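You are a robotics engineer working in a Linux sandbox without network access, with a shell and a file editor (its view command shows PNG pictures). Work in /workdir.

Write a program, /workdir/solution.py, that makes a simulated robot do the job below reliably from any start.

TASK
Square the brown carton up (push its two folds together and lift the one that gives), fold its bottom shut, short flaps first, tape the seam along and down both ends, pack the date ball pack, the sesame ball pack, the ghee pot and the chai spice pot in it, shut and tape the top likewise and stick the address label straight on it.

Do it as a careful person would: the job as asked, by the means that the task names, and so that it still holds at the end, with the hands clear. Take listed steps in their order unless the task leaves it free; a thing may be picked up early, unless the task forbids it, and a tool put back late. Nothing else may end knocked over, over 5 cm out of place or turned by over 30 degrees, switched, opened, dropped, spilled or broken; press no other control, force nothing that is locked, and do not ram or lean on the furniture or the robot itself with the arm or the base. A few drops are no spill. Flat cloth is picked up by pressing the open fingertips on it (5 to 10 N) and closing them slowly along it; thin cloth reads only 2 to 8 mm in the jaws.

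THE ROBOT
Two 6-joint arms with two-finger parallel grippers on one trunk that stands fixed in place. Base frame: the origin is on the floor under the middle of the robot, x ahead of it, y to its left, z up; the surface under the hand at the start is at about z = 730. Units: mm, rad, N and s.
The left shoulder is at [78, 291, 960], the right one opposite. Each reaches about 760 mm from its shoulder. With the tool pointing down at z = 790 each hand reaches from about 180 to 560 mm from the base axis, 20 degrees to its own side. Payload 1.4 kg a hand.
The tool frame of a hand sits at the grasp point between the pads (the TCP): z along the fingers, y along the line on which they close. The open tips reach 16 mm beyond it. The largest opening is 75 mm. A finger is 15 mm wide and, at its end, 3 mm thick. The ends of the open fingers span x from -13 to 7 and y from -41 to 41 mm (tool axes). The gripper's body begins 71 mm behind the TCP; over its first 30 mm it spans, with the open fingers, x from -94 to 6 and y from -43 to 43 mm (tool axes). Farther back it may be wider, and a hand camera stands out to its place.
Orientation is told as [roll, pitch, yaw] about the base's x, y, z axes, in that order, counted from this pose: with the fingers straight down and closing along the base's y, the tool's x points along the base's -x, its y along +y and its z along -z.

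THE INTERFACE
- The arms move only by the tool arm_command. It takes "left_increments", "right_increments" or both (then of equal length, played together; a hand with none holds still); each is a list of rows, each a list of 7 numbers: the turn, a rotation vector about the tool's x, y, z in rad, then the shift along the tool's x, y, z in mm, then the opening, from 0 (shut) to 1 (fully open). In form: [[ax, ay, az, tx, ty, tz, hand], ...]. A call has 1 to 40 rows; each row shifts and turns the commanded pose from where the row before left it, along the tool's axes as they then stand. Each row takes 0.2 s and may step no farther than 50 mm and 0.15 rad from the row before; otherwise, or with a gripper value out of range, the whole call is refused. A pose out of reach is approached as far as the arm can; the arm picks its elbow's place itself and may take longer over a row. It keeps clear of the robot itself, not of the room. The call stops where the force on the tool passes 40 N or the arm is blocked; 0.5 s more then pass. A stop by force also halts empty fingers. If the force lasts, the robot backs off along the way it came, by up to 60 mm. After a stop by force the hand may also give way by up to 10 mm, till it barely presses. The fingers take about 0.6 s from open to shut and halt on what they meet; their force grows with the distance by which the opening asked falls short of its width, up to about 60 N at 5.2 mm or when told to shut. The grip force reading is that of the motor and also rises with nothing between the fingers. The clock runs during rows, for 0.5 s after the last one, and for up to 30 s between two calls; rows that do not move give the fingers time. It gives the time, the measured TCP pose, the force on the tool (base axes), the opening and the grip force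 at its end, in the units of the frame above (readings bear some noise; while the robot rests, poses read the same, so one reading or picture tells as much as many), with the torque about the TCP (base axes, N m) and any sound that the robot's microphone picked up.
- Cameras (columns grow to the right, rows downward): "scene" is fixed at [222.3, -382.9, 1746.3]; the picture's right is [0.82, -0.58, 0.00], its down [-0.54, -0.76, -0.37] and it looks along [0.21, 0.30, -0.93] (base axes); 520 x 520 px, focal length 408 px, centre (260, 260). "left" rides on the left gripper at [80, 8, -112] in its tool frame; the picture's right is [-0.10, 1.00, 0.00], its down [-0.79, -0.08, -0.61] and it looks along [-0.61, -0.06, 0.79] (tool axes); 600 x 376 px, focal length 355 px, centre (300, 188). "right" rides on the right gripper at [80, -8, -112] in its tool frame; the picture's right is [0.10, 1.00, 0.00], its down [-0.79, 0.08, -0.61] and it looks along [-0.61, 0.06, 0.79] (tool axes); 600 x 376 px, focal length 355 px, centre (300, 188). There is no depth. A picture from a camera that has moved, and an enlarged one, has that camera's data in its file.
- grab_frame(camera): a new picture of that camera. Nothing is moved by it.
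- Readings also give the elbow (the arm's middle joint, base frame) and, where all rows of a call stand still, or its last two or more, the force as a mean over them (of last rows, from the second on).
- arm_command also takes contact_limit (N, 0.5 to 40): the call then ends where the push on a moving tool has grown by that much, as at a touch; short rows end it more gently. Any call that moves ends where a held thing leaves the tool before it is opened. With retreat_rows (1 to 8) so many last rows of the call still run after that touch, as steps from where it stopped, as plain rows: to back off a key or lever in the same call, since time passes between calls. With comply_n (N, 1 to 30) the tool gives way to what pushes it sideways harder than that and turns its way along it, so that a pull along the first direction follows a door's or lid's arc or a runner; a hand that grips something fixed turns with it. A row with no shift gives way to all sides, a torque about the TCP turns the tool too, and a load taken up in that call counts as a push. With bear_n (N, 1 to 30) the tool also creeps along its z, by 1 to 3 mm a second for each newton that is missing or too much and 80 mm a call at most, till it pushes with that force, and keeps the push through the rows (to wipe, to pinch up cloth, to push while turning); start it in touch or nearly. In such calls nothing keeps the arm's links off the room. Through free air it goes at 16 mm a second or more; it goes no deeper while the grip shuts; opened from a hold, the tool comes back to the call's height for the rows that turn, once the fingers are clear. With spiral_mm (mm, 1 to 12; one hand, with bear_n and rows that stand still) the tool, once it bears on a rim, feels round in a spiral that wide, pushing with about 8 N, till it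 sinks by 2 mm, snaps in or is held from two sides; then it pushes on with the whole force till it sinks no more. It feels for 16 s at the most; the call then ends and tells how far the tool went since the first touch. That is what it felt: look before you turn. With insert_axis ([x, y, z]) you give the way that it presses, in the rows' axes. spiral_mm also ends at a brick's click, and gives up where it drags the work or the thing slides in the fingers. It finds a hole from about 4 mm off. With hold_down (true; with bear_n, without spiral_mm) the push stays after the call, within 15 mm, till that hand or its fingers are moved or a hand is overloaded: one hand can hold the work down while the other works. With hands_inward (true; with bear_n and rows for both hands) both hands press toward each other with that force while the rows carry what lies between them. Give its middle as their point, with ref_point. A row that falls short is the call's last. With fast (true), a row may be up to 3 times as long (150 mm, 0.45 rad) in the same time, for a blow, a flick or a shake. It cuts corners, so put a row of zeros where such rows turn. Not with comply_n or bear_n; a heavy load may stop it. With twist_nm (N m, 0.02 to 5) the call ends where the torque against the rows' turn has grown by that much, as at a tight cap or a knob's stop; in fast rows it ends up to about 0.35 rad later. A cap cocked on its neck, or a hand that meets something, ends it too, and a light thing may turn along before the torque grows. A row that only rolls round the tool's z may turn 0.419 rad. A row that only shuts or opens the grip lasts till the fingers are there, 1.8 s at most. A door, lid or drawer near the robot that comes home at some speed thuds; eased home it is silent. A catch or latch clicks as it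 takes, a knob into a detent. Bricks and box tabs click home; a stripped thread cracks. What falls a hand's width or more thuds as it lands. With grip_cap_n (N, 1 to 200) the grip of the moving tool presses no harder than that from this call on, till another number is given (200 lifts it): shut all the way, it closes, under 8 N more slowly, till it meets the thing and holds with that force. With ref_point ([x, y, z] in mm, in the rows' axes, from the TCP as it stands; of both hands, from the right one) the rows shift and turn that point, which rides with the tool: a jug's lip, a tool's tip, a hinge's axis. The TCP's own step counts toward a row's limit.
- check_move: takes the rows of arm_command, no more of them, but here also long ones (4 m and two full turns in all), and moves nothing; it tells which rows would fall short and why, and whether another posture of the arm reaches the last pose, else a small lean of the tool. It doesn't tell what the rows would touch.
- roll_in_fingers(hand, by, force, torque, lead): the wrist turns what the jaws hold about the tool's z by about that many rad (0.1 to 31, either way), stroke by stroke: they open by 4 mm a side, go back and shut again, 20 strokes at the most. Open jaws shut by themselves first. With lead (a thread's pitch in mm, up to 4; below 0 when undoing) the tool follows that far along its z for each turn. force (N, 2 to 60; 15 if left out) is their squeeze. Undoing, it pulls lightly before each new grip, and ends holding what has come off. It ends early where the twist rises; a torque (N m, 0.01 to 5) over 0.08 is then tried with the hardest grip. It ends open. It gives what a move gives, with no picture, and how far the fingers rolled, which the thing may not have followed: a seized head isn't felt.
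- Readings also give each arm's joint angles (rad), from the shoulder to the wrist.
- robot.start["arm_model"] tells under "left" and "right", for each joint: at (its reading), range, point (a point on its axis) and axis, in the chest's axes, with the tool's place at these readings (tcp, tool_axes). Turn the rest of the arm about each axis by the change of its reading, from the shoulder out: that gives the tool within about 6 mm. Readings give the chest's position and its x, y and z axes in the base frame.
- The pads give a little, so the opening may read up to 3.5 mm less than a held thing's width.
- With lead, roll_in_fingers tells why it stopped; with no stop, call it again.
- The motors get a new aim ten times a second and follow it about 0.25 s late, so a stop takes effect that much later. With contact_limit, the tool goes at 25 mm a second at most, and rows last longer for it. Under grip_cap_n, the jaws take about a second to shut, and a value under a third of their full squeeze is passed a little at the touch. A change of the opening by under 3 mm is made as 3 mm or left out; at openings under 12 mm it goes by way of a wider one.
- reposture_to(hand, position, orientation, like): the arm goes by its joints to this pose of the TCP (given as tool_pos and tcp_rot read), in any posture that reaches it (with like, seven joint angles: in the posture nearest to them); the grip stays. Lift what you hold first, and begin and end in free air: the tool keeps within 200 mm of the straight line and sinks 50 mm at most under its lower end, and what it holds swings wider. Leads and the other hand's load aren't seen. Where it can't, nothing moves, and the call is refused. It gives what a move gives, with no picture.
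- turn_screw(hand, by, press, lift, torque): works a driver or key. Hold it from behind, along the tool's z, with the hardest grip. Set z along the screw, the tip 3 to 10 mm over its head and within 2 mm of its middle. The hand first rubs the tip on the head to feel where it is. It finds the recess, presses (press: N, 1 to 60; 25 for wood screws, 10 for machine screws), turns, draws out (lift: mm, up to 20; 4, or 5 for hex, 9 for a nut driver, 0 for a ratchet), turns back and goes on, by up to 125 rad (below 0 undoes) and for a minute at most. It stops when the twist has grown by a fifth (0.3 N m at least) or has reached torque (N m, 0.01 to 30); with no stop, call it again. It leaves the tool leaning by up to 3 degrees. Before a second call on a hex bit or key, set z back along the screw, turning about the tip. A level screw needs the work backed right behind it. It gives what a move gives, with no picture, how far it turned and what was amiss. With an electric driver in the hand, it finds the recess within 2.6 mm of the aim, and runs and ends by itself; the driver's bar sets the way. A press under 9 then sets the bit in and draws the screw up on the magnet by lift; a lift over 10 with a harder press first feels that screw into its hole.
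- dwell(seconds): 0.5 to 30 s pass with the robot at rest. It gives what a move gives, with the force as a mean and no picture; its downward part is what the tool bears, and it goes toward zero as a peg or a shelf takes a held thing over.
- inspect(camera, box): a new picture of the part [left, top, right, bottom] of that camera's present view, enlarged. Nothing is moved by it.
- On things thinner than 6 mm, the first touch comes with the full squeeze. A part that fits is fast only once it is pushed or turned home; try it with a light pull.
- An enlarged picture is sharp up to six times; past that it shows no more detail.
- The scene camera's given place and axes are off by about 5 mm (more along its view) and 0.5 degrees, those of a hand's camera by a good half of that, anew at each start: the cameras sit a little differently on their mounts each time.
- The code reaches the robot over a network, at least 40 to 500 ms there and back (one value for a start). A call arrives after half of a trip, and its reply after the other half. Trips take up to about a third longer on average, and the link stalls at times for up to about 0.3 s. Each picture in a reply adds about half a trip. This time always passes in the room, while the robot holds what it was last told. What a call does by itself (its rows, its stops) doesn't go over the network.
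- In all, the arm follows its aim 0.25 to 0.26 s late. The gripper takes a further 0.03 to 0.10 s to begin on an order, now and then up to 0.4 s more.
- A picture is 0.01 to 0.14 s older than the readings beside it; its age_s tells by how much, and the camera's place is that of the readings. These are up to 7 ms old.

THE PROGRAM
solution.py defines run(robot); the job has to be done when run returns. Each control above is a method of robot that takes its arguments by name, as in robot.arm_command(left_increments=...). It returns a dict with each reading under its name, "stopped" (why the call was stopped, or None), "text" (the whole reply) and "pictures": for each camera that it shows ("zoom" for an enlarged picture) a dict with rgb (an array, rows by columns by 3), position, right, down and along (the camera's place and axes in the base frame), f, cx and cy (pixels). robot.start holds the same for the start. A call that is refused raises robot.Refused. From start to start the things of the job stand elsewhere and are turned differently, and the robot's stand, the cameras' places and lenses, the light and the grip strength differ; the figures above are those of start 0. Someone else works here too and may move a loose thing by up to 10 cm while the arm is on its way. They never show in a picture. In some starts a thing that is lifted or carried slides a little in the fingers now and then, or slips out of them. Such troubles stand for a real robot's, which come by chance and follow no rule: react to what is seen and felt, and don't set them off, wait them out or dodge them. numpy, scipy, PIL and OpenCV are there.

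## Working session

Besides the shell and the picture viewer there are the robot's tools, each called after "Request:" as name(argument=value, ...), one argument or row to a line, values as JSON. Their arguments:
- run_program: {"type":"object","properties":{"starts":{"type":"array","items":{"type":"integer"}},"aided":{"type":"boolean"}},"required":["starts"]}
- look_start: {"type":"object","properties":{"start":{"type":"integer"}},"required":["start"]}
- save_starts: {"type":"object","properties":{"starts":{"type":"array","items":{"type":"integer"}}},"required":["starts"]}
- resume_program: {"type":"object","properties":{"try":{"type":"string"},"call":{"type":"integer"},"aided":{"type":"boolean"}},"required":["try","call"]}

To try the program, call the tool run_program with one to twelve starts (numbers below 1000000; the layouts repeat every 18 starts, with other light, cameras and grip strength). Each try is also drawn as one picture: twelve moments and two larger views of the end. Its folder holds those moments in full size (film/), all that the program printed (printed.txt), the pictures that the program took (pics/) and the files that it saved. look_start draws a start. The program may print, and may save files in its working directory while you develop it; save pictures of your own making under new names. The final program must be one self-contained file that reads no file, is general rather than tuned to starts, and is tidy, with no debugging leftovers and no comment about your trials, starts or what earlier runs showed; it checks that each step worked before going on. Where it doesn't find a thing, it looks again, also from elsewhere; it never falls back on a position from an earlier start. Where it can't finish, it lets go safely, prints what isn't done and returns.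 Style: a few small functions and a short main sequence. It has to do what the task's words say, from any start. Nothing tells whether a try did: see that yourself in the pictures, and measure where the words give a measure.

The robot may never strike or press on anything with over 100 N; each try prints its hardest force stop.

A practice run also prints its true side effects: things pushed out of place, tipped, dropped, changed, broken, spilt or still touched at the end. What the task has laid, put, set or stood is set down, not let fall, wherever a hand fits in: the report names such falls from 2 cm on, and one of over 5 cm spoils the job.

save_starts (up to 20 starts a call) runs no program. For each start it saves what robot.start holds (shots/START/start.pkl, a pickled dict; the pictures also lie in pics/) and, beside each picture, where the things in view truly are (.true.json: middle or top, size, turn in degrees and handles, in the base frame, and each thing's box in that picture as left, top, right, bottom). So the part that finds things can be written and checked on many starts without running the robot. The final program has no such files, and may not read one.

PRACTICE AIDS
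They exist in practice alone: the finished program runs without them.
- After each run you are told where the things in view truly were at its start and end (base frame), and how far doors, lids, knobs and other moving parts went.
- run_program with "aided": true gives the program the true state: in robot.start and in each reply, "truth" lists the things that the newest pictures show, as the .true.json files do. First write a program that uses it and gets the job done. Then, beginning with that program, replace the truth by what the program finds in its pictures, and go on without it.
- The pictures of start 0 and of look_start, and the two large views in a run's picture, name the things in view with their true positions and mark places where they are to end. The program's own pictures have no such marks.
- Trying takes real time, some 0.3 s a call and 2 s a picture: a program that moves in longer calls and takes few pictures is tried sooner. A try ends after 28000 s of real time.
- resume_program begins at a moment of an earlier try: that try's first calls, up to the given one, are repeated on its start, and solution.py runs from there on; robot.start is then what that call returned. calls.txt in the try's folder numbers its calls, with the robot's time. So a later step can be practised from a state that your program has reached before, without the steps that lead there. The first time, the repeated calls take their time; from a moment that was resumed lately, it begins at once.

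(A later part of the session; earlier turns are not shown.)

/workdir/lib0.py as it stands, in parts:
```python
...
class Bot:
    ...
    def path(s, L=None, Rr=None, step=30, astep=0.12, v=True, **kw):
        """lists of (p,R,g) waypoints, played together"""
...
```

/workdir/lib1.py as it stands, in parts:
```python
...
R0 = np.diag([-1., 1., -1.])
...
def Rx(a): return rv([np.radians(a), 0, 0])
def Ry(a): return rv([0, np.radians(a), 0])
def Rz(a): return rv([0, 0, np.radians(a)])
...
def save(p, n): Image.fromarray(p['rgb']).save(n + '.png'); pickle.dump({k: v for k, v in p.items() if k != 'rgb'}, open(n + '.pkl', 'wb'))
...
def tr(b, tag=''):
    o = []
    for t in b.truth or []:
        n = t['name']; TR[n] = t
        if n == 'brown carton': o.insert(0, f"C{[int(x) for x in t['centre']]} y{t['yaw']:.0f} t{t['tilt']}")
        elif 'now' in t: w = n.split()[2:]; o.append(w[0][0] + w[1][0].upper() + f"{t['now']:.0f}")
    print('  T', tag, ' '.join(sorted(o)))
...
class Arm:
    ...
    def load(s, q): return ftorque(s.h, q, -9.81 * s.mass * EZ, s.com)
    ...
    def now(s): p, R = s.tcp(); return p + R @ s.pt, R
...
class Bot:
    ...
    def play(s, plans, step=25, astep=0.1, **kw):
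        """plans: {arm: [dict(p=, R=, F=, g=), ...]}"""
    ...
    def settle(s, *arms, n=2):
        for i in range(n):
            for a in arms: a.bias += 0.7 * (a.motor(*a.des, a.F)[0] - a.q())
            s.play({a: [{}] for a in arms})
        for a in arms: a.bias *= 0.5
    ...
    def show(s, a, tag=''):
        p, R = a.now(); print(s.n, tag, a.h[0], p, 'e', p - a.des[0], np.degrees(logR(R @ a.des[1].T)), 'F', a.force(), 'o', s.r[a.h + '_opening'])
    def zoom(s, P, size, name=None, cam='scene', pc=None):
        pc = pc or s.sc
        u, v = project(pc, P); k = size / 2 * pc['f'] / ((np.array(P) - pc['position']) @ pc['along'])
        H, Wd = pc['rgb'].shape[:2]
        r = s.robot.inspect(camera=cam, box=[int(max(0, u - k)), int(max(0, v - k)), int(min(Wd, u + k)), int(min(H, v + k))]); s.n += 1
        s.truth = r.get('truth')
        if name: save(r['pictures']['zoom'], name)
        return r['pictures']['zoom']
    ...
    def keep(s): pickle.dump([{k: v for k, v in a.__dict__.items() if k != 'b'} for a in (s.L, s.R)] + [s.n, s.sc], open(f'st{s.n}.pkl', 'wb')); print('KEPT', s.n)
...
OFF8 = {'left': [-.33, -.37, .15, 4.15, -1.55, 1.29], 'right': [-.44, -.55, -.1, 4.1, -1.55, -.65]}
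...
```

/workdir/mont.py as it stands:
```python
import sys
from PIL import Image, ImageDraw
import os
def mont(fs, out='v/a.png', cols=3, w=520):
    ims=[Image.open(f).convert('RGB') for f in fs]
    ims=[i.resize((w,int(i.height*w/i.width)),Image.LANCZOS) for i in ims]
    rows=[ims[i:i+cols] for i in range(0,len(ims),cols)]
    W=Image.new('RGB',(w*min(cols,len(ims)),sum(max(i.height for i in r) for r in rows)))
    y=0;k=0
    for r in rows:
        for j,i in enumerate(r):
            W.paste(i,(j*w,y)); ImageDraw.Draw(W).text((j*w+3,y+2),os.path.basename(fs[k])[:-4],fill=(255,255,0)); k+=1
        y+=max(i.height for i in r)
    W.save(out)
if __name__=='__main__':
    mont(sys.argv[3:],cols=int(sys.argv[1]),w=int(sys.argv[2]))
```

View /workdir/v/a.png

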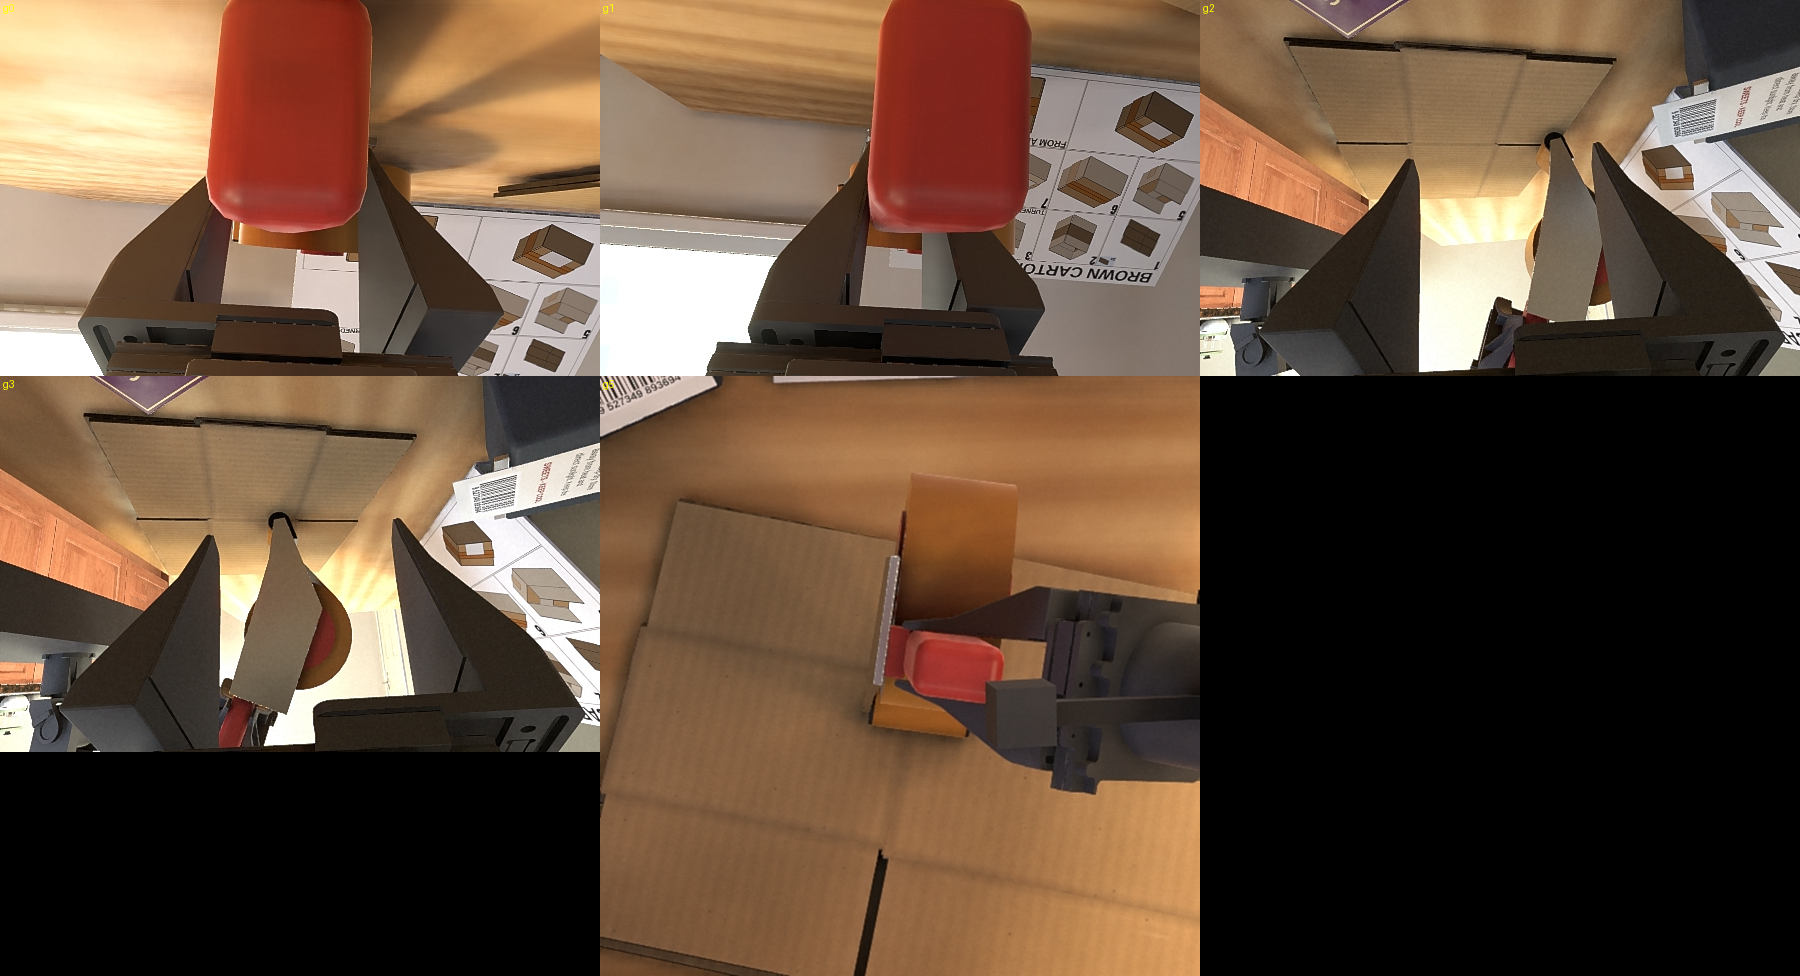

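```bash
cd /workdir; cat runs/016_start8/printed.txt | cut -c1-300; cat runs/016_start8/calls.txt | cut -c1-100 | tail -12
```

```text
7  r [ 339.5 -504.8  754.6] e [-5.5  3.7 -4.4] [ 0.5  1.3 -0.2] F [ 0.1 -0.   0.2] o 53.0
11  r [ 346.3 -507.2  908.4] e [ 1.3  1.3 -0.6] [-0.1 -0.2  0.5] F [-1.6  0.5  0.6] o 21.8
13  r [ 470.1 -138.2  874.6] e [0.1 1.8 0.6] [ 0.1 -0.3  0.3] F [-0.6 -0.3 -0.1] o 21.8
14  r [ 470.9 -138.5  772.7] e [0.9 1.5 3.7] [ 0.1 -0.5  0.1] F [ 0.3  0.5 -1.4] o 21.8
16  r [ 469.1 -138.6  768.7] e [-0.9  1.4 -0.3] [0.1 0.  0.1] F [-0.3 -0.1 -0.5] o 21.8
[('red tape gun', [489.0, -143.0, 915.0], [750.0, 1081.0], [[440.0, -135.0, 996.0]])]
KEPT 18
19  r [ 473.2 -137.9  758.9] e [3.2 2.1 4.9] [ 0.1 -0.8  0.3] F [ 0.5  0.5 -4.3] o 21.8
20  r [ 476.3 -138.2  761. ] e [6.3 1.8 7. ] [ 0.4 -1.4  0.4] F [  1.1   0.6 -10.1] o 21.8
22  r [ 463.1 -137.5  762.6] e [17.7 -1.8  8.6] [-0.3 -3.   0.5] F [-0.1  0.  -8.8] o 21.8
23  r [ 439.6 -134.4  762.2] e [18.9 -3.1  8.2] [-0.7 -3.4  0.3] F [-0.5 -0.1 -8.3] o 21.8
24  r [ 416.6 -129.1  762.9] e [20.4 -2.2  8.9] [-0.8 -3.6  0.3] F [-0.9 -0.3 -7.6] o 21.8
25  r [ 391.1 -125.5  763.2] e [19.6 -2.9  9.2] [-0.7 -3.3  0.1] F [-0.1  0.4 -8.8] o 21.8
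[('red tape gun', [403.0, -132.0, 904.0], [738.0, 1070.0], [[350.0, -122.0, 983.0]])]
KEPT 27
16 22.9 s arm_command
17 27.2 s arm_command
18 27.3 s inspect
19 30.0 s arm_command
20 32.6 s arm_command
21 32.8 s grab_frame
22 34.9 s arm_command
23 36.8 s arm_command
24 38.6 s arm_command
25 40.5 s arm_command
26 40.6 s grab_frame
27 41.0 s inspect
```

```bash
cd /workdir; python3 -c "
from PIL import Image
a=Image.open('runs/016_start8/g3.png').crop((200,90,400,290)).resize((700,700),Image.LANCZOS)
b=Image.open('runs/016_start8/g2.png').crop((270,90,470,290)).resize((700,700),Image.LANCZOS)
W=Image.new('RGB',(1400,700));W.paste(b,(0,0));W.paste(a,(700,0));W.save('v/a.png')
"; ls v; ls runs; python3 -c "
import json
d=json.load(open('/workdir/shots/8/pics/000_scene.true.json')) if __import__('os').path.exists('/workdir/shots/8/pics/000_scene.true.json') else None
print(json.dumps(d)[:3500])"; ls shots/8 shots/8/pics
```

```text
Tdate.png
Tlabel.png
Tleaf.png
Tses.png
a.png
scenes0.png
scenes1.png
002_start8
003_start10
004_start10
005_start10
006_start0
007_start8
008_start7
009_start0
010_start7
011_start7
012_start8
013_start3
013_start8
014_start8
015_start8
016_start8
{"time_s": 0.0, "things": [{"name": "brown carton", "centre": [397.0, -88.0, 732.0], "size": [220.0, 101.0, 4.0], "yaw": -104.0, "tilt": 0, "foot_top_z": [730.0, 733.0]}, {"name": "date ball pack", "centre": [422.0, 142.0, 761.0], "size": [135.0, 42.0, 38.0], "yaw": -153.0, "tilt": 0, "foot_top_z": [742.0, 780.0], "box": [161, 206, 208, 272]}, {"name": "brown carton inside", "top": [354.0, -77.0, 808.0], "size": [208.0, 138.0], "yaw": -104.0}, {"name": "sesame ball pack", "centre": [383.0, 217.0, 761.0], "size": [135.0, 42.0, 38.0], "yaw": -153.0, "tilt": 0, "foot_top_z": [742.0, 780.0], "box": [125, 224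, 173, 291]}, {"name": "ghee pot", "centre": [380.0, 322.0, 763.0], "size": [50.0, 50.0, 42.0], "yaw": -153.0, "tilt": 0, "foot_top_z": [742.0, 784.0], "box": [84, 250, 113, 274]}, {"name": "chai spice pot", "centre": [300.0, 281.0, 761.0], "size": [50.0, 50.0, 38.0], "yaw": -153.0, "tilt": 0, "foot_top_z": [742.0, 780.0], "box": [102, 283, 131, 310]}, {"name": "address label", "centre": [612.0, 22.0, 805.0], "size": [76.0, 114.0, 0.0], "yaw": -66.0, "tilt": 0, "foot_top_z": [804.0, 806.0], "box": [211, 121, 265, 177]}, {"name": "order board", "centre": [376.0, 231.0, 736.0], "size": [170.0, 270.0, 12.0], "yaw": -153.0, "tilt": 0, "foot_top_z": [730.0, 742.0], "box": [73, 206, 217, 327]}, {"name": "brown carton front bottom flap", "centre": [311.0, -66.0, 732.0], "handles": [[291.0, -24.0, 732.0]], "moves": "turns", "axis": [0.25, 0.97, 0.0], "pivot": [348.0, -75.0, 732.0], "now": 0.0, "shut_open": [90.0, 0.0], "box": [230, 276, 329, 317]}, {"name": "brown carton left bottom flap", "centre": [323.0, -33.0, 738.0], "handles": [[288.0, -49.0, 739.0]], "moves": "turns", "axis": [-0.25, -0.97, 0.03], "pivot": [360.0, -42.0, 738.0], "now": 0.0, "shut_open": [90.0, 0.0], "box": [231, 260, 304, 308]}, {"name": "brown carton left wall", "centre": [405.0, -54.0, 738.0], "moves": "turns", "axis": [-0.97, 0.25, 0.0], "pivot": [387.0, -126.0, 739.0], "now": 2.0, "shut_open": [90.0, 0.0], "box": [237, 221, 313, 274]}, {"name": "brown carton back bottom flap", "centre": [273.0, -211.0, 741.0], "handles": [[236.0, -238.0, 741.0]], "moves": "turns", "axis": [-0.25, -0.97, 0.0], "pivot": [310.0, -220.0, 741.0], "now": 0.0, "shut_open": [90.0, 0.0], "box": [300, 276, 406, 332]}, {"name": "brown carton back wall", "centre": [360.0, -233.0, 741.0], "moves": "turns", "axis": [-0.97, 0.25, 0.0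], "pivot": [332.0, -340.0, 739.0], "now": 178.0, "shut_open": [90.0, 0.0], "box": [304, 235, 410, 298]}, {"name": "brown carton left top flap", "centre": [488.0, -75.0, 738.0], "handles": [[517.0, -82.0, 738.0]], "moves": "turns", "axis": [0.25, 0.97, -0.03], "pivot": [451.0, -65.0, 738.0], "now": 0.0, "shut_open": [90.0, 0.0], "box": [248, 191, 293, 230]}, {"name": "brown carton front top flap", "centre": [483.0, -110.0, 732.0], "handles": [[512.0, -117.0, 732.0]], "moves": "turns", "axis": [-0.25, -0.97, 0.0], "pivot": [446.0, -100.0, 732.0], "now": 0.0, "shut_open": [90.0, 0.0]}, {"name": "brown carton back top flap", "centre": [446.0, -255.0, 741.0], "handles": [[474.0, -262.0, 741.0]], "moves": "turns", "axis": [0.25, 0.97, 0.0], "pivot": [409.0, -246.0, 741.0], "now": 0.0, "shut_open": [90.0, 0.0], "box": [354, 215, 384, 246]}]}
shots/8:
pics
start.pkl

shots/8/pics:
000_left.json
000_left.png
000_left.true.json
000_right.json
000_right.png
000_right.true.json
000_scene.json
000_scene.png
000_scene.true.json
```

View /workdir/v/a.png

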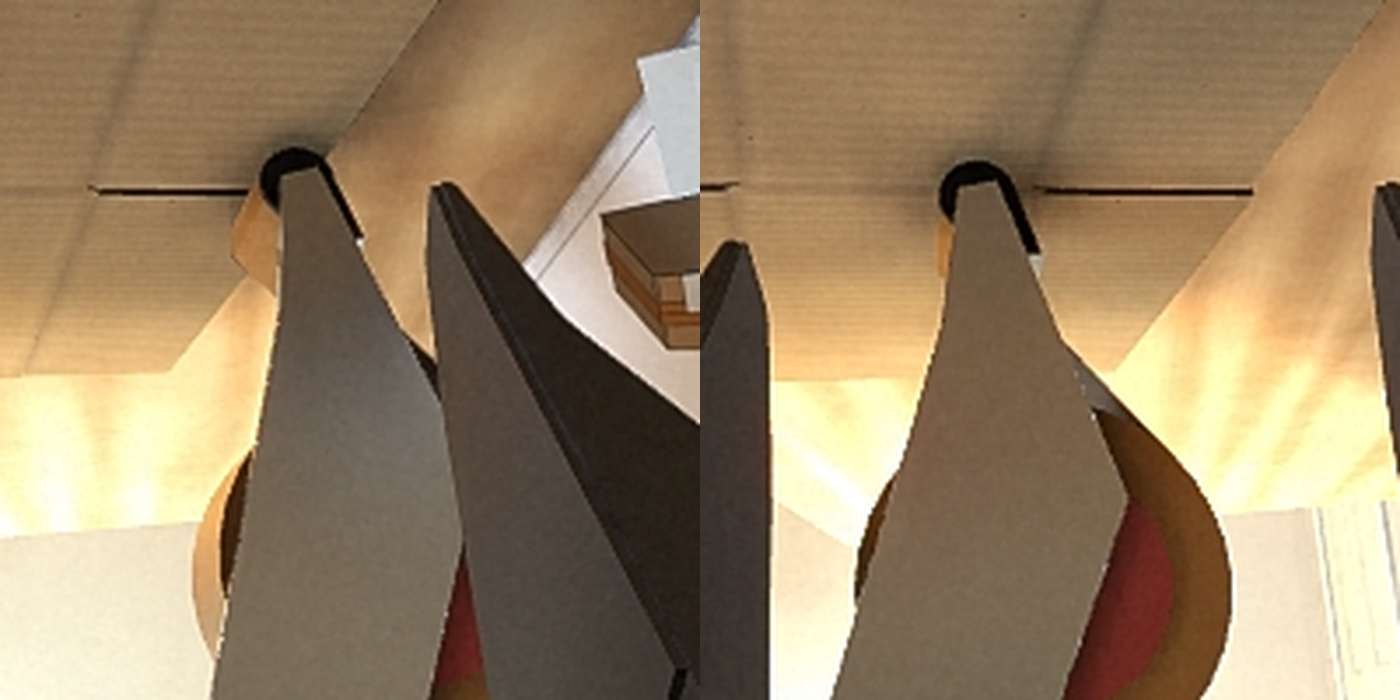

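```bash
cd /workdir; for d in runs/0*; do echo $d $(ls $d | grep png | tr '\n' ' '); done; ls *.py *.png 2>/dev/null
```

```text
runs/002_start8 feeder.png film.png leaf.png leaf1.png leaf2.png leaf3.png leaf4.png
runs/003_start10 film.png g0.png g1.png g2.png g3.png g4.png g5.png
runs/004_start10 film.png g0.png g1.png
runs/005_start10 film.png g0.png g1.png g2.png g3.png g4.png g5.png
runs/006_start0 film.png g0.png g1.png g2.png g3.png g4.png g5.png g6.png
runs/007_start8 film.png g0.png g1.png g2.png g3.png
runs/008_start7 film.png g0.png g1.png
runs/009_start0 film.png g0.png g1.png
runs/010_start7 film.png g0.png g1.png g2.png g3.png g4.png g5.png
runs/011_start7 film.png g4.png g5.png
runs/012_start8 c00.png c01.png c02.png c03.png c04.png c05.png c06.png c07.png c08.png c09.png c10.png c11.png c12.png c13.png c14.png c15.png c16.png c17.png c18.png c19.png c20.png c21.png c22.png c23.png c24.png c25.png c26.png c27.png c28.png c29.png c30.png c31.png c32.png c33.png c34.png c35.png c36.png c37.png c38.png c39.png c40.png c41.png c42.png c43.png film.png s0.png s1.png s2.png s3.png s4.png scene.png
runs/013_start3 film.png scene.png
runs/013_start8 film.png scene.png
runs/014_start8 film.png scene.png
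runs/015_start8 board.png c00.png c01.png c02.png c03.png c04.png c05.png c06.png c07.png c08.png c09.png c10.png c11.png c12.png c13.png c14.png c15.png c16.png c17.png c18.png c19.png c20.png c21.png c22.png c23.png c24.png c25.png c26.png c27.png c28.png c29.png c30.png c31.png c32.png c33.png c34.png c35.png c36.png c37.png c38.png c39.png c40.png c41.png c42.png c43.png c44.png c45.png c46.png c47.png c48.png c49.png c50.png c51.png c52.png c53.png c54.png c55.png c56.png c57.png c58.png c59.png c60.png c61.png c62.png c63.png c64.png c65.png c66.png c67.png c68.png c69.png c70.png c71.png film.png gun.png label.png leaf.png scene.png
runs/016_start8 film.png g0.png g1.png g2.png g3.png g5.png
cal1.py
cal2.py
exp.py
kin.py
lib0.py
lib1.py
mont.py
rect.py
solution.py
```

View /workdir/v/Tleaf.png

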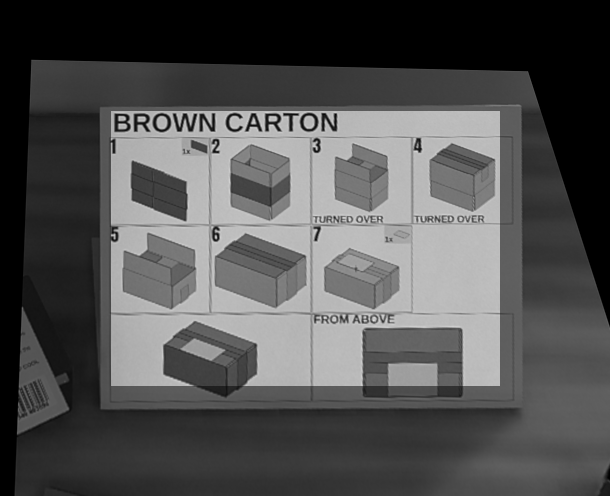

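```bash
cd /workdir; python3 mont.py 3 600 runs/003_start10/g[0-5].png runs/015_start8/gun.png runs/005_start10/g[0-1].png
```

```text
(no output)
```

View /workdir/v/a.png

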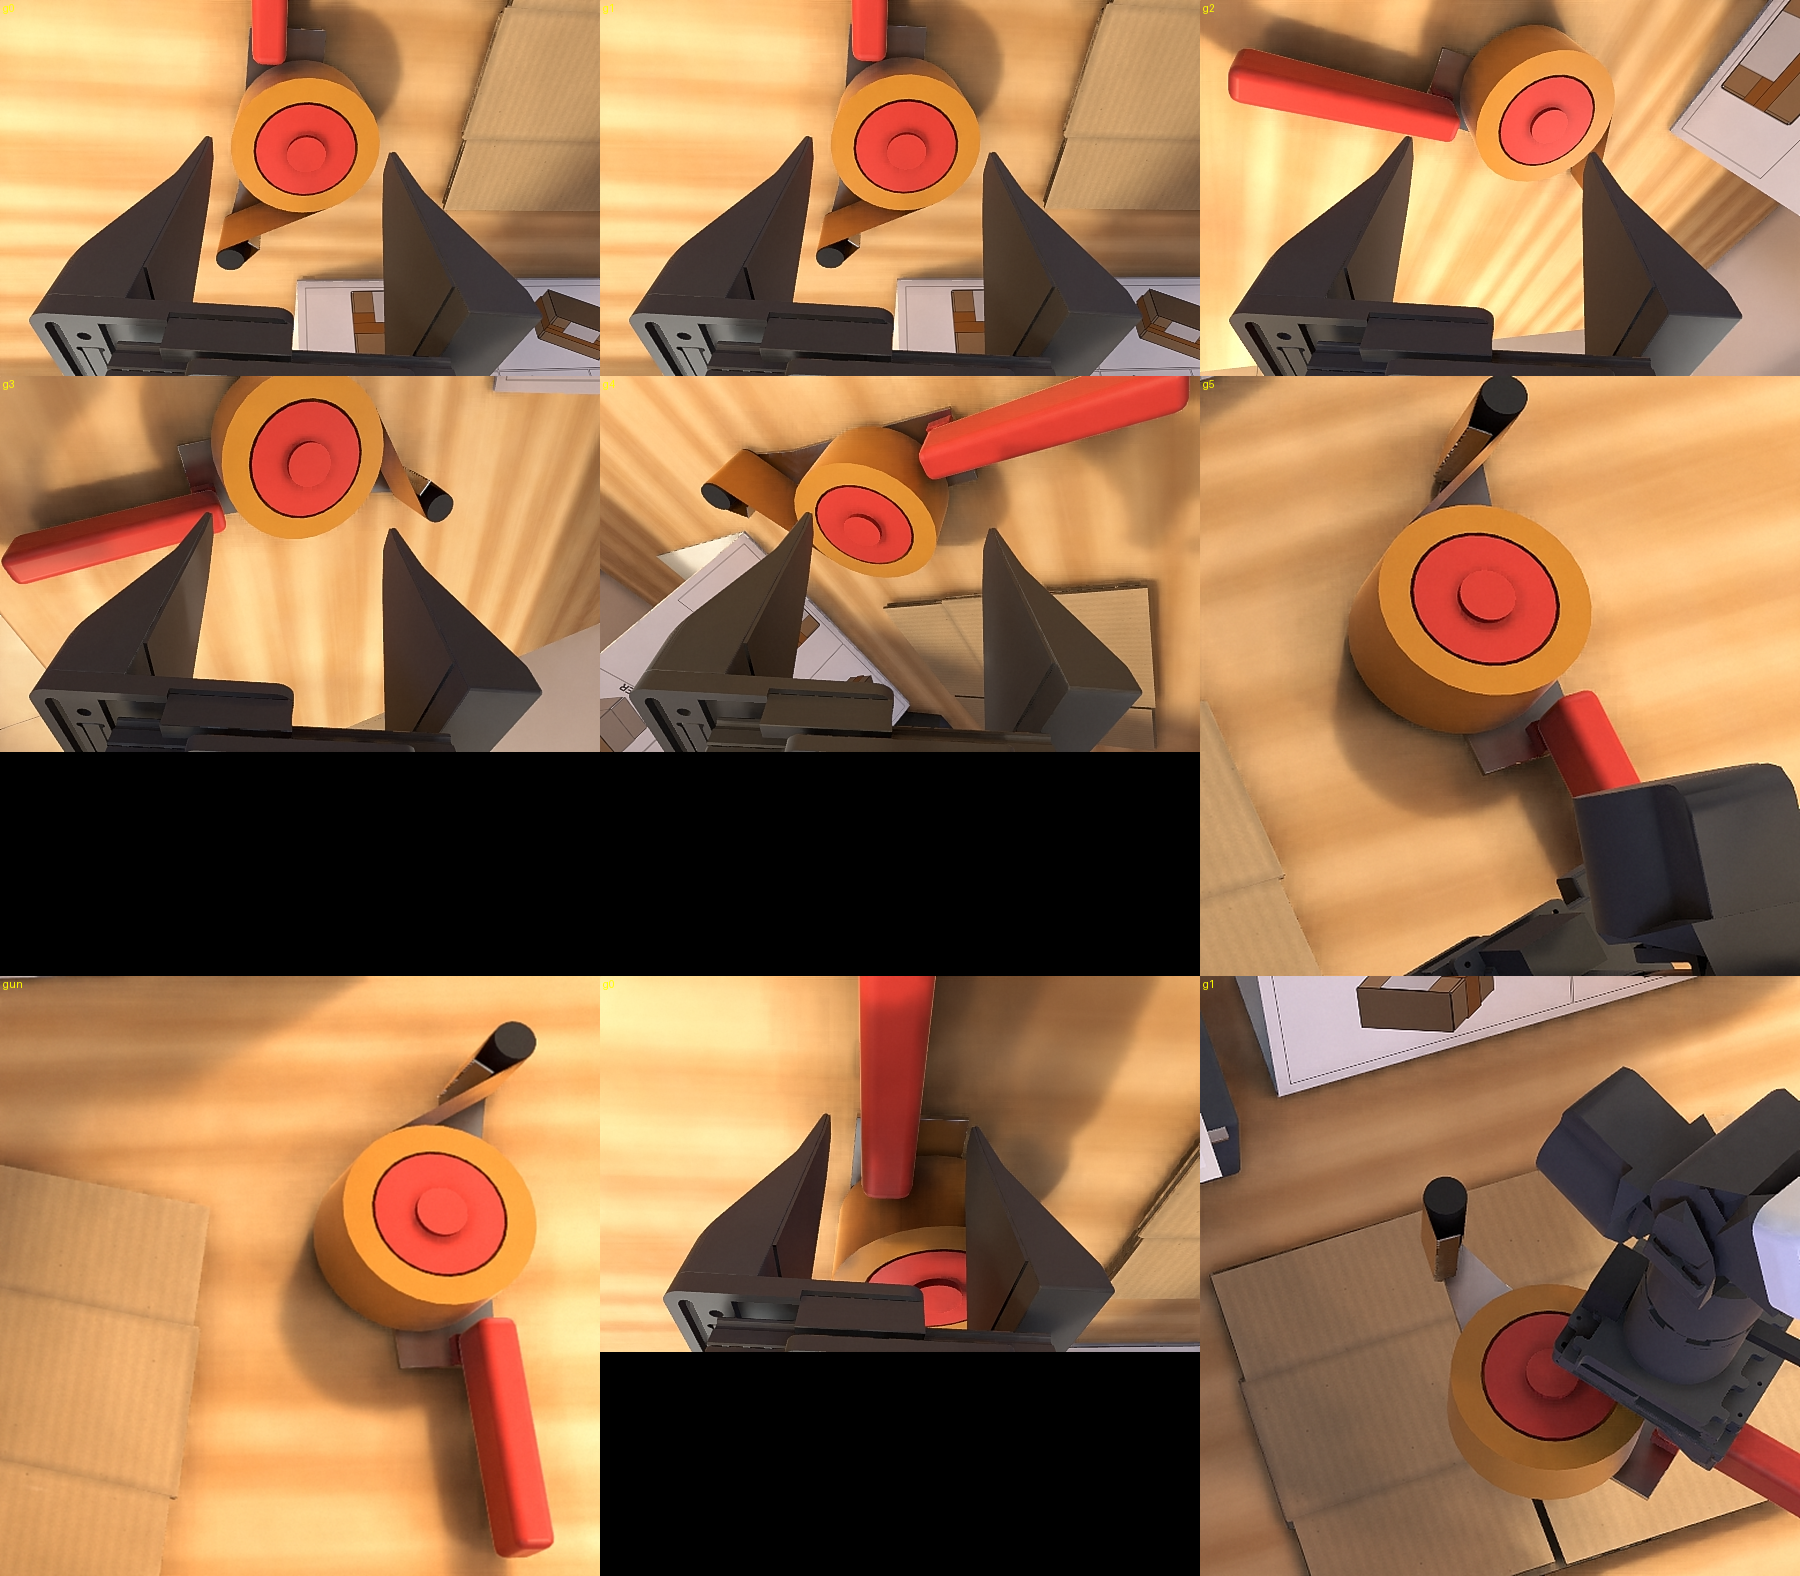

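```bash
cd /workdir
cat > lay.py <<'E'
import json,glob,numpy as np,cv2
def things(n):
    T={}
    for f in sorted(glob.glob(f'/workdir/shots/{n}/pics/*.true.json')):
        for t in json.load(open(f))['things']: T.setdefault(t['name'],t)
    return T
if __name__=='__main__':
    tiles=[]
    for n in range(18):
        T=things(n); im=np.full((240,380,3),255,np.uint8); s=0.3
        P=lambda p:(int(160-p[1]*s),int(275-p[0]*s))
        for x in range(200,900,100): cv2.line(im,P((x,600)),P((x,-800)),(230,230,230),1)
        for y in range(-700,600,100): cv2.line(im,P((100,y)),P((900,y)),(230,230,230) if y else (150,150,150),1)
        def box(c,sz,yaw,col):
            a=np.radians(yaw);u=np.array([np.cos(a),np.sin(a)]);v=np.array([-u[1],u[0]])
            cv2.polylines(im,[np.array([P(np.array(c[:2])+i*u*sz[0]/2+j*v*sz[1]/2) for i,j in((1,1),(1,-1),(-1,-1),(-1,1))])],True,col,1)
        for k,t in T.items():
            if k=='brown carton':
                a=np.radians(t['yaw']);u=np.array([np.cos(a),np.sin(a)]);box(np.array(t['centre'][:2])+75*u,(370,249),t['yaw'],(0,100,180))
            elif 'carton' in k: continue
            elif 'size' in t and 'centre' in t: box(t['centre'],t['size'],t['yaw'],(0,0,255) if 'gun' in k else (0,150,0) if 'pot' in k or 'pack' in k else (0,0,0))
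        cv2.putText(im,str(n),(5,20),0,.6,(0,0,0)); cv2.rectangle(im,(0,0),(379,239),(0,0,0)); tiles.append(im)
    cv2.imwrite('v/a.png',np.vstack([np.hstack(tiles[i:i+4]+[np.zeros_like(tiles[0])]*(4-len(tiles[i:i+4]))) for i in range(0,18,4)]))
E
python3 lay.py
```

```text
(no output)
```

View /workdir/v/a.png

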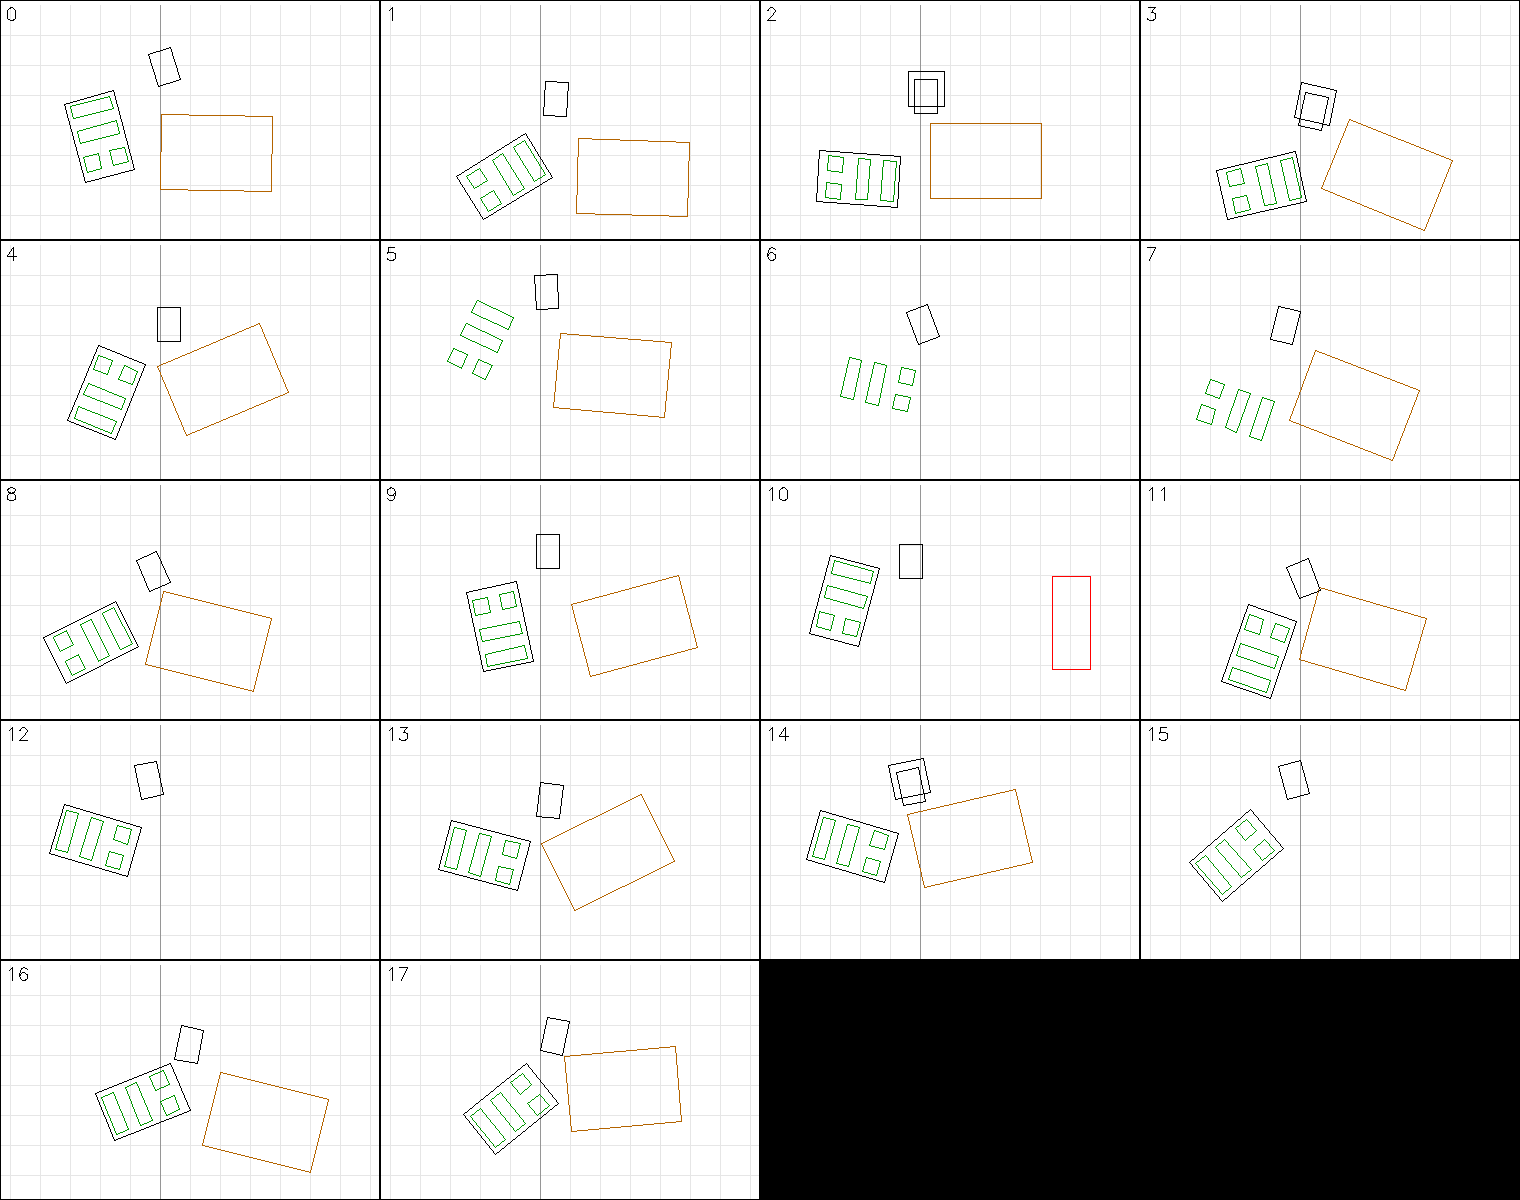

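```bash
cd /workdir; sed -n '/^def run/,$p' runs/006_start0/solution.py; cut -c1-200 runs/006_start0/printed.txt | head -60
```

```text
def run(robot):
    b = Bot(robot)
    A = np.array([409, -3, 730.]); u = Rz(-1) @ [0, -1, 0]; ez = np.array([0, 0, 1.]); B = A + 220 * u; C = A + 370 * u
    RL = Rx(-40) @ Ry(-10) @ R0; RR = Rx(35) @ R0
    b.path([(tip(A - 25 * u + 80 * ez, RL), RL, 0)], [(tip(C + 25 * u + 80 * ez, RR), RR, 0)])
    b.path([(tip(A - 25 * u - 8 * ez, RL), RL, 0)], [(tip(C + 25 * u - 8 * ez, RR), RR, 0)], step=10)
    b.zoom(A + 185 * u, 520, 'g0'); tr(b)
    b.path([(tip(A + 10 * u - 8 * ez, RL), RL, 0)], [(tip(C - 15 * u - 5 * ez, RR), RR, 0)], step=5)
    b.zoom(A + 185 * u, 520, 'g1'); tr(b)
    k = 2; last = 0
    for th in (15, 40, 70, 100):
        W = [(tip(B + 130 * (np.cos(np.radians(t)) * u + np.sin(np.radians(t)) * ez), RR), RR, 0) for t in range(last + 5, th + 1, 5)]; last = th
        b.path(None, W, step=6)
        b.zoom(A + 185 * u, 520, f'g{k}'); tr(b, th); k += 1
    b.go('right', b.cmd['right'][0] + 100 * u, step=5)
    b.zoom(A + 185 * u, 520, f'g{k}'); tr(b, 'rel')
1 l [407.6  33.2 824.1] e [0.9 1.1 2. ] [ 0.  -0.4  0.1] F [-0.5, -0.6, 3.1] o 0.0 
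1 r [ 401.1 -408.2  825.1] e [-1.  -1.1  2. ] [-0.6 -0.1  0.1] F [-7.5, 6.6, 0.1] o 0.0 
2 l [406.3  31.6 741.6] e [-0.4 -0.5  7.5] [-0.5 -0.1 -0.1] F [-6.0, 2.4, 6.8] o 0.0 
2 r [ 401.3 -407.1  741.5] e [-0.8  0.   6.4] [-0.5  0.2  0.3] F [-6.1, 3.2, 6.0] o 0.0 
  T  C[407, -113, 732] y-91 t0 bB0 bT0 bW178 fB0 fT0 lB0 lT0 lW2
4 l [408.2  12.6 745.8] e [ 2.2 15.5 11.7] [-0.8  0.3 -0.1] F [0.7, 0.3, -2.9] o 0.0 stopped in row 7 (left hand): the force on the tool passed its limit at 40 N (the readings are from after the stop)
4 r [ 405.4 -396.2  743.2] e [  2.6 -29.1   5.1] [-1.7 -1.  -0.4] F [-2.0, 1.0, 0.6] o 0.0 stopped in row 7 (left hand): the force on the tool passed its limit at 40 N (the readings are from after the
  T  C[407, -121, 732] y-91 t0 bB0 bT0 bW178 fB0 fT0 lB0 lT0 lW2
6 r [ 410.3 -375.6  768.3] e [  7.3 -17.9  -8.5] [-3.1 -2.7  0.2] F [2.0, -4.4, -1.4] o 0.0 
  T 15 C[409, -108, 739] y-90 t4 bB0 bT0 bW178 fB0 fT0 lB0 lT0 lW2 rT0
8 r [ 415.7 -364.5  819.4] e [ 12.3 -32.8  -7.3] [-5.6 -4.3 -0.2] F [2.2, -9.1, 0.2] o 0.0 
  T 40 C[411, -105, 754] y-89 t12 bT0 bW178 fB0 fT0 lB0 lT0 lW2 rT0 rW2
10 r [ 432.4 -344.7  858.6] e [ 28.  -68.1  -6.7] [-13.1  -8.5  -0.6] F [2.0, -17.2, 4.7] o 0.0 
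  T 70 C[416, -98, 765] y-86 t18 bB0 bT0 bW178 fB0 fT0 lB0 lT0 lW2 rT0
12 r [ 409.5 -220.7  872.7] e [  3.9 -11.1   1.6] [-2.  -1.4 -0.1] F [2.5, -2.4, 3.1] o 0.0 
  T 100 C[412, -102, 754] y-90 t10 bW99 fB1 fT1 lB0 lT0 lW81 rB-0 rT0 rW81
14 r [ 402.4 -311.4  868.3] e [-1.4 -1.8 -2.8] [-0.9 -0.   0.3] F [-2.8, 0.5, -0.4] o 0.0 
  T rel C[406, -108, 745] y-91 t7 bB0 bT-0 bW133 lB0 lT0 lW47 rB-0 rT0 rW47
```

```bash
cd /workdir; cat >> lib1.py <<'E'
def look(b, P=(400, -170, 780), name=None, tag='', size=560):
    b.zoom(np.array(P, float), size, name); tr(b, tag)
def arc(t): return np.cos(np.radians(t)), np.sin(np.radians(t))
E
cat > exp.py <<'E'
def run(robot):
    b = Bot(robot, OFF8); l, r = b.L, b.R
    G = Rz(-14); u = G @ [0, -1, 0]; A = np.array([397, -88, 730.]) - 110 * u; C = A + 370 * u
    RL = G @ Rx(-25) @ Ry(-10) @ R0; RR = G @ Rx(30) @ R0
    b.play({l: [dict(p=A - 22 * u + 90 * ez, R=RL, g=0)], r: [dict(p=C + 22 * u + 90 * ez, R=RR, g=0)]})
    b.play({l: [dict(p=A - 22 * u + 15 * ez)], r: [dict(p=C + 22 * u + 15 * ez)]}); b.settle(l, r)
    b.play({l: [dict(p=A - 22 * u, F=-2 * ez)], r: [dict(p=C + 22 * u, F=-2 * ez)]}, step=5); b.show(l); b.show(r)
    b.play({l: [dict(p=A - 2 * u, F=-2 * ez + 2 * u)], r: [dict(p=C + 2 * u, F=-2 * ez - 2 * u)]}, step=4); b.show(l); b.show(r)
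    b.play({l: [dict(F=-4 * ez + 6 * u)], r: [dict(F=-6 * u)]}, step=5); b.show(l); b.show(r)
    look(b, name='g0'); b.keep()
    b.play({l: [dict(F=-5 * ez + 8 * u)], r: [dict(p=C + 35 * ez, F=-8 * u + 1 * ez)]}, step=4); b.show(l); b.show(r)
    look(b, name='g1')
    for f in (12, 16, 20, 24, 28):
        b.play({l: [dict(F=-(5 + .1 * f) * ez + f * u)], r: [dict(F=-f * u + .1 * f * ez)]}, step=5); b.show(l); b.show(r)
        look(b, name=f'f{f}')
        if (r.now()[0] - l.now()[0]) @ u < 350: break
    b.keep()
E
cat lib1.py exp.py > solution.py
```

```text
(no output)
```

Request:
run_program(
  starts=[8],
  aided=true,
)

```text
start 8: the program ran to its end; ended at 26 s after 20 calls; force stops 0; side effects: post carton is still touched; post carton right is still touched; picture: runs/017_start8/film.png
truly, at the start (base frame, mm): brown carton middle [397.0, -88.0, 732.0], turned -104.0 degrees; date ball pack middle [422.0, 142.0, 761.0], turned -153.0 degrees; brown carton inside top [354.0, -77.0, 808.0], turned -104.0 degrees; sesame ball pack middle [383.0, 217.0, 761.0], turned -153.0 degrees; ghee pot middle [380.0, 322.0, 763.0], turned -153.0 degrees; chai spice pot middle [300.0, 281.0, 761.0], turned -153.0 degrees; address label middle [612.0, 22.0, 805.0], turned -66.0 degrees; order board middle [376.0, 231.0, 736.0], turned -153.0 degrees; brown carton front bottom flap middle [311.0, -66.0, 732.0], turned to 0.0 degrees (shut 90.0, open 0.0); brown carton left bottom flap middle [323.0, -33.0, 738.0], turned to 0.0 degrees (shut 90.0, open 0.0); brown carton left wall middle [405.0, -54.0, 738.0], turned to 2.0 degrees (shut 90.0, open 0.0); brown carton back bottom flap middle [273.0, -211.0, 741.0], turned to 0.0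 degrees (shut 90.0, open 0.0); brown carton back wall middle [360.0, -233.0, 741.0], turned to 178.0 degrees (shut 90.0, open 0.0); brown carton left top flap middle [488.0, -75.0, 738.0], turned to 0.0 degrees (shut 90.0, open 0.0); brown carton front top flap middle [483.0, -110.0, 732.0], turned to 0.0 degrees (shut 90.0, open 0.0); brown carton back top flap middle [446.0, -255.0, 741.0], turned to 0.0 degrees (shut 90.0, open 0.0)
truly, at the end (base frame, mm): brown carton middle [399.0, -81.0, 745.0], turned -104.0 degrees; date ball pack middle [422.0, 142.0, 761.0], turned -153.0 degrees; brown carton inside top [358.0, -61.0, 822.0], turned -104.0 degrees; sesame ball pack middle [383.0, 217.0, 761.0], turned -153.0 degrees; ghee pot middle [380.0, 322.0, 763.0], turned -153.0 degrees; chai spice pot middle [300.0, 281.0, 761.0], turned -153.0 degrees; address label middle [612.0, 22.0, 805.0], turned -66.0 degrees; brown carton left wall middle [407.0, -47.0, 748.0], turned to 2.0 degrees (shut 90.0, open 0.0); brown carton right wall middle [355.0, -259.0, 771.0], turned to 2.0 degrees (shut 90.0, open 0.0); brown carton left top flap middle [490.0, -67.0, 748.0], turned to 0.0 degrees (shut 90.0, open 0.0); brown carton back wall middle [363.0, -225.0, 773.0], turned to 178.0 degrees (shut 90.0, open 0.0); brown carton left bottom flap middle [325.0, -26.0, 747.0], turned to 0.0 degrees (shut 90.0, open 0.0); brown carton back top flap middle [450.0, -246.0, 773.0], turned to 0.0 degrees (shut 90.0, open 0.0); brown carton front top flap middle [485.0, -102.0, 746.0], turned to 0.0 degrees (shut 90.0, open 0.0); brown carton front bottom flap middle [312.0, -60.0, 745.0], turned to -0.0 degrees (shut 90.0, open 0.0); red tape gun middle [395.0, -491.0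, 759.0], turned -2.0 degrees
truly, parts that move: brown carton front bottom flap turns from 90 (shut) to 0 (open) degrees: 0 at the start, 0 to 0 on the way, -0 at the end; brown carton left bottom flap turns from 90 (shut) to 0 (open) degrees: 0 at the start, 0 to 0 on the way, 0 at the end; brown carton left wall turns from 90 (shut) to 0 (open) degrees: 2 at the start, 2 to 2 on the way, 2 at the end; brown carton back bottom flap turns from 90 (shut) to 0 (open) degrees: 0 at the start, 0 to 0 on the way, 0 at the end; brown carton back wall turns from 90 (shut) to 0 (open) degrees: 178 at the start, 178 to 178 on the way, 178 at the end; brown carton left top flap turns from 90 (shut) to 0 (open) degrees: 0 at the start, 0 to 0 on the way, 0 at the end; brown carton front top flap turns from 90 (shut) to 0 (open) degrees: 0 at the start, 0 to 0 on the way, 0 at the end; brown carton back top flap turns from 90 (shut) to 0 (open) degrees: 0 at the start, 0 to 0 on the way, 0 at the end
5  l [424.9  40.7 731.4] e [-4.   0.6  1.4] [ 0.5  0.7 -0. ] F [ 0.7 -1.2 -3.1] o 0.0
5  r [ 329.4 -359.3  734.5] e [0.6 2.3 4.5] [ 0.3 -0.3  0.6] F [ 0.6  0.5 -4. ] o 0.0
6  l [420.1  20.6 731.1] e [-4.  -0.1  1.1] [ 0.5  0.6 -0.6] F [ 0.3 -3.1 -2.9] o 0.0
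6  r [ 336.3 -343.2  732.6] e [ 2.7 -1.   2.6] [ 0.5 -0.3 -0.1] F [ 1.   2.8 -4.7] o 0.0
7  l [421.1  16.6 731.2] e [-3.  -4.1  1.2] [-0.6  0.6 -0.7] F [-0.6 -5.9 -4.5] o 0.0
7  r [ 336.2 -339.3  732.6] e [2.5 2.9 2.6] [ 1.  -0.4  0.2] F [ 1.3  5.5 -1. ] o 0.0
  T  C[398, -82, 732] y-104 t0 bB0 bT0 bW178 fB0 fT0 lB0 lT0 lW2
KEPT 8
9  l [421.8  15.8 731.4] e [-2.3 -4.9  1.4] [-0.7  0.4 -0.6] F [-1.2 -7.6 -5.2] o 0.0
9  r [ 334.3 -337.6  765.4] e [0.2 2.7 0.4] [ 1.   0.1 -0.3] F [1.6 7.2 0.7] o 0.0
  T  C[397, -81, 742] y-105 t5 bB0 bT0 bW178 fB0 fT0 lB0 lT0 lW2
11  l [422.7  17.  731.1] e [-1.4 -3.7  1.1] [-0.3  0.3 -0.7] F [ -2.2 -11.9  -6. ] o 0.0
11  r [ 333.9 -338.2  766.3] e [-0.2  2.1  1.3] [ 0.8  0.3 -0.1] F [ 3.  11.5  0.5] o 0.0
  T  C[397, -81, 742] y-105 t5 bB0 bT0 bW178 fB0 fT0 lB0 lT0 lW2
13  l [423.5  17.7 730.1] e [-0.5 -3.   0.1] [-0.2 -0.1 -0.6] F [ -3.6 -15.6  -5.7] o 0.0
13  r [ 334.3 -339.9  768.4] e [0.2 0.4 3.4] [ 0.9  0.  -0. ] F [ 4.3 16.4 -0.8] o 0.0
  T  C[398, -81, 743] y-104 t6 bB0 bT0 bW178 fB0 fT0 lB0 lT0 lW2
15  l [425.   18.  729.7] e [ 0.9 -2.6 -0.3] [ 0.1 -0.4 -0.7] F [ -4.9 -19.5  -5.3] o 0.0
15  r [ 334.1 -340.1  769.4] e [0.  0.2 4.4] [ 1.  -0.2 -0.2] F [ 5.3 20.7 -0.9] o 0.0
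  T  C[398, -81, 744] y-104 t6 bB0 bT0 bW178 fB-0 fT0 lB0 lT0 lW2
17  l [426.9  18.8 729.6] e [ 2.8 -1.9 -0.4] [ 0.3 -0.9 -0.5] F [ -6.4 -23.4  -5. ] o 0.0
17  r [ 335.8 -341.1  773. ] e [ 1.7 -0.8  8. ] [ 1.3 -0.5 -0.2] F [ 6.8 25.8 -2.5] o 0.0
  T  C[398, -81, 745] y-104 t7 bB0 bT0 bW178 fB-0 fT0 lB0 lT0 lW2
19  l [428.3  19.4 728.8] e [ 4.2 -1.3 -1.2] [ 0.6 -1.2 -0.5] F [ -7.8 -27.2  -4.6] o 0.0
19  r [ 335.8 -341.8  773. ] e [ 1.7 -1.5  8. ] [ 0.9 -0.6 -0. ] F [ 7.7 30.  -1.7] o 0.0
  T  C[399, -81, 745] y-104 t7 bB0 bT0 bW178 fB-0 fT0 lB0 lT0 lW2
KEPT 20
```

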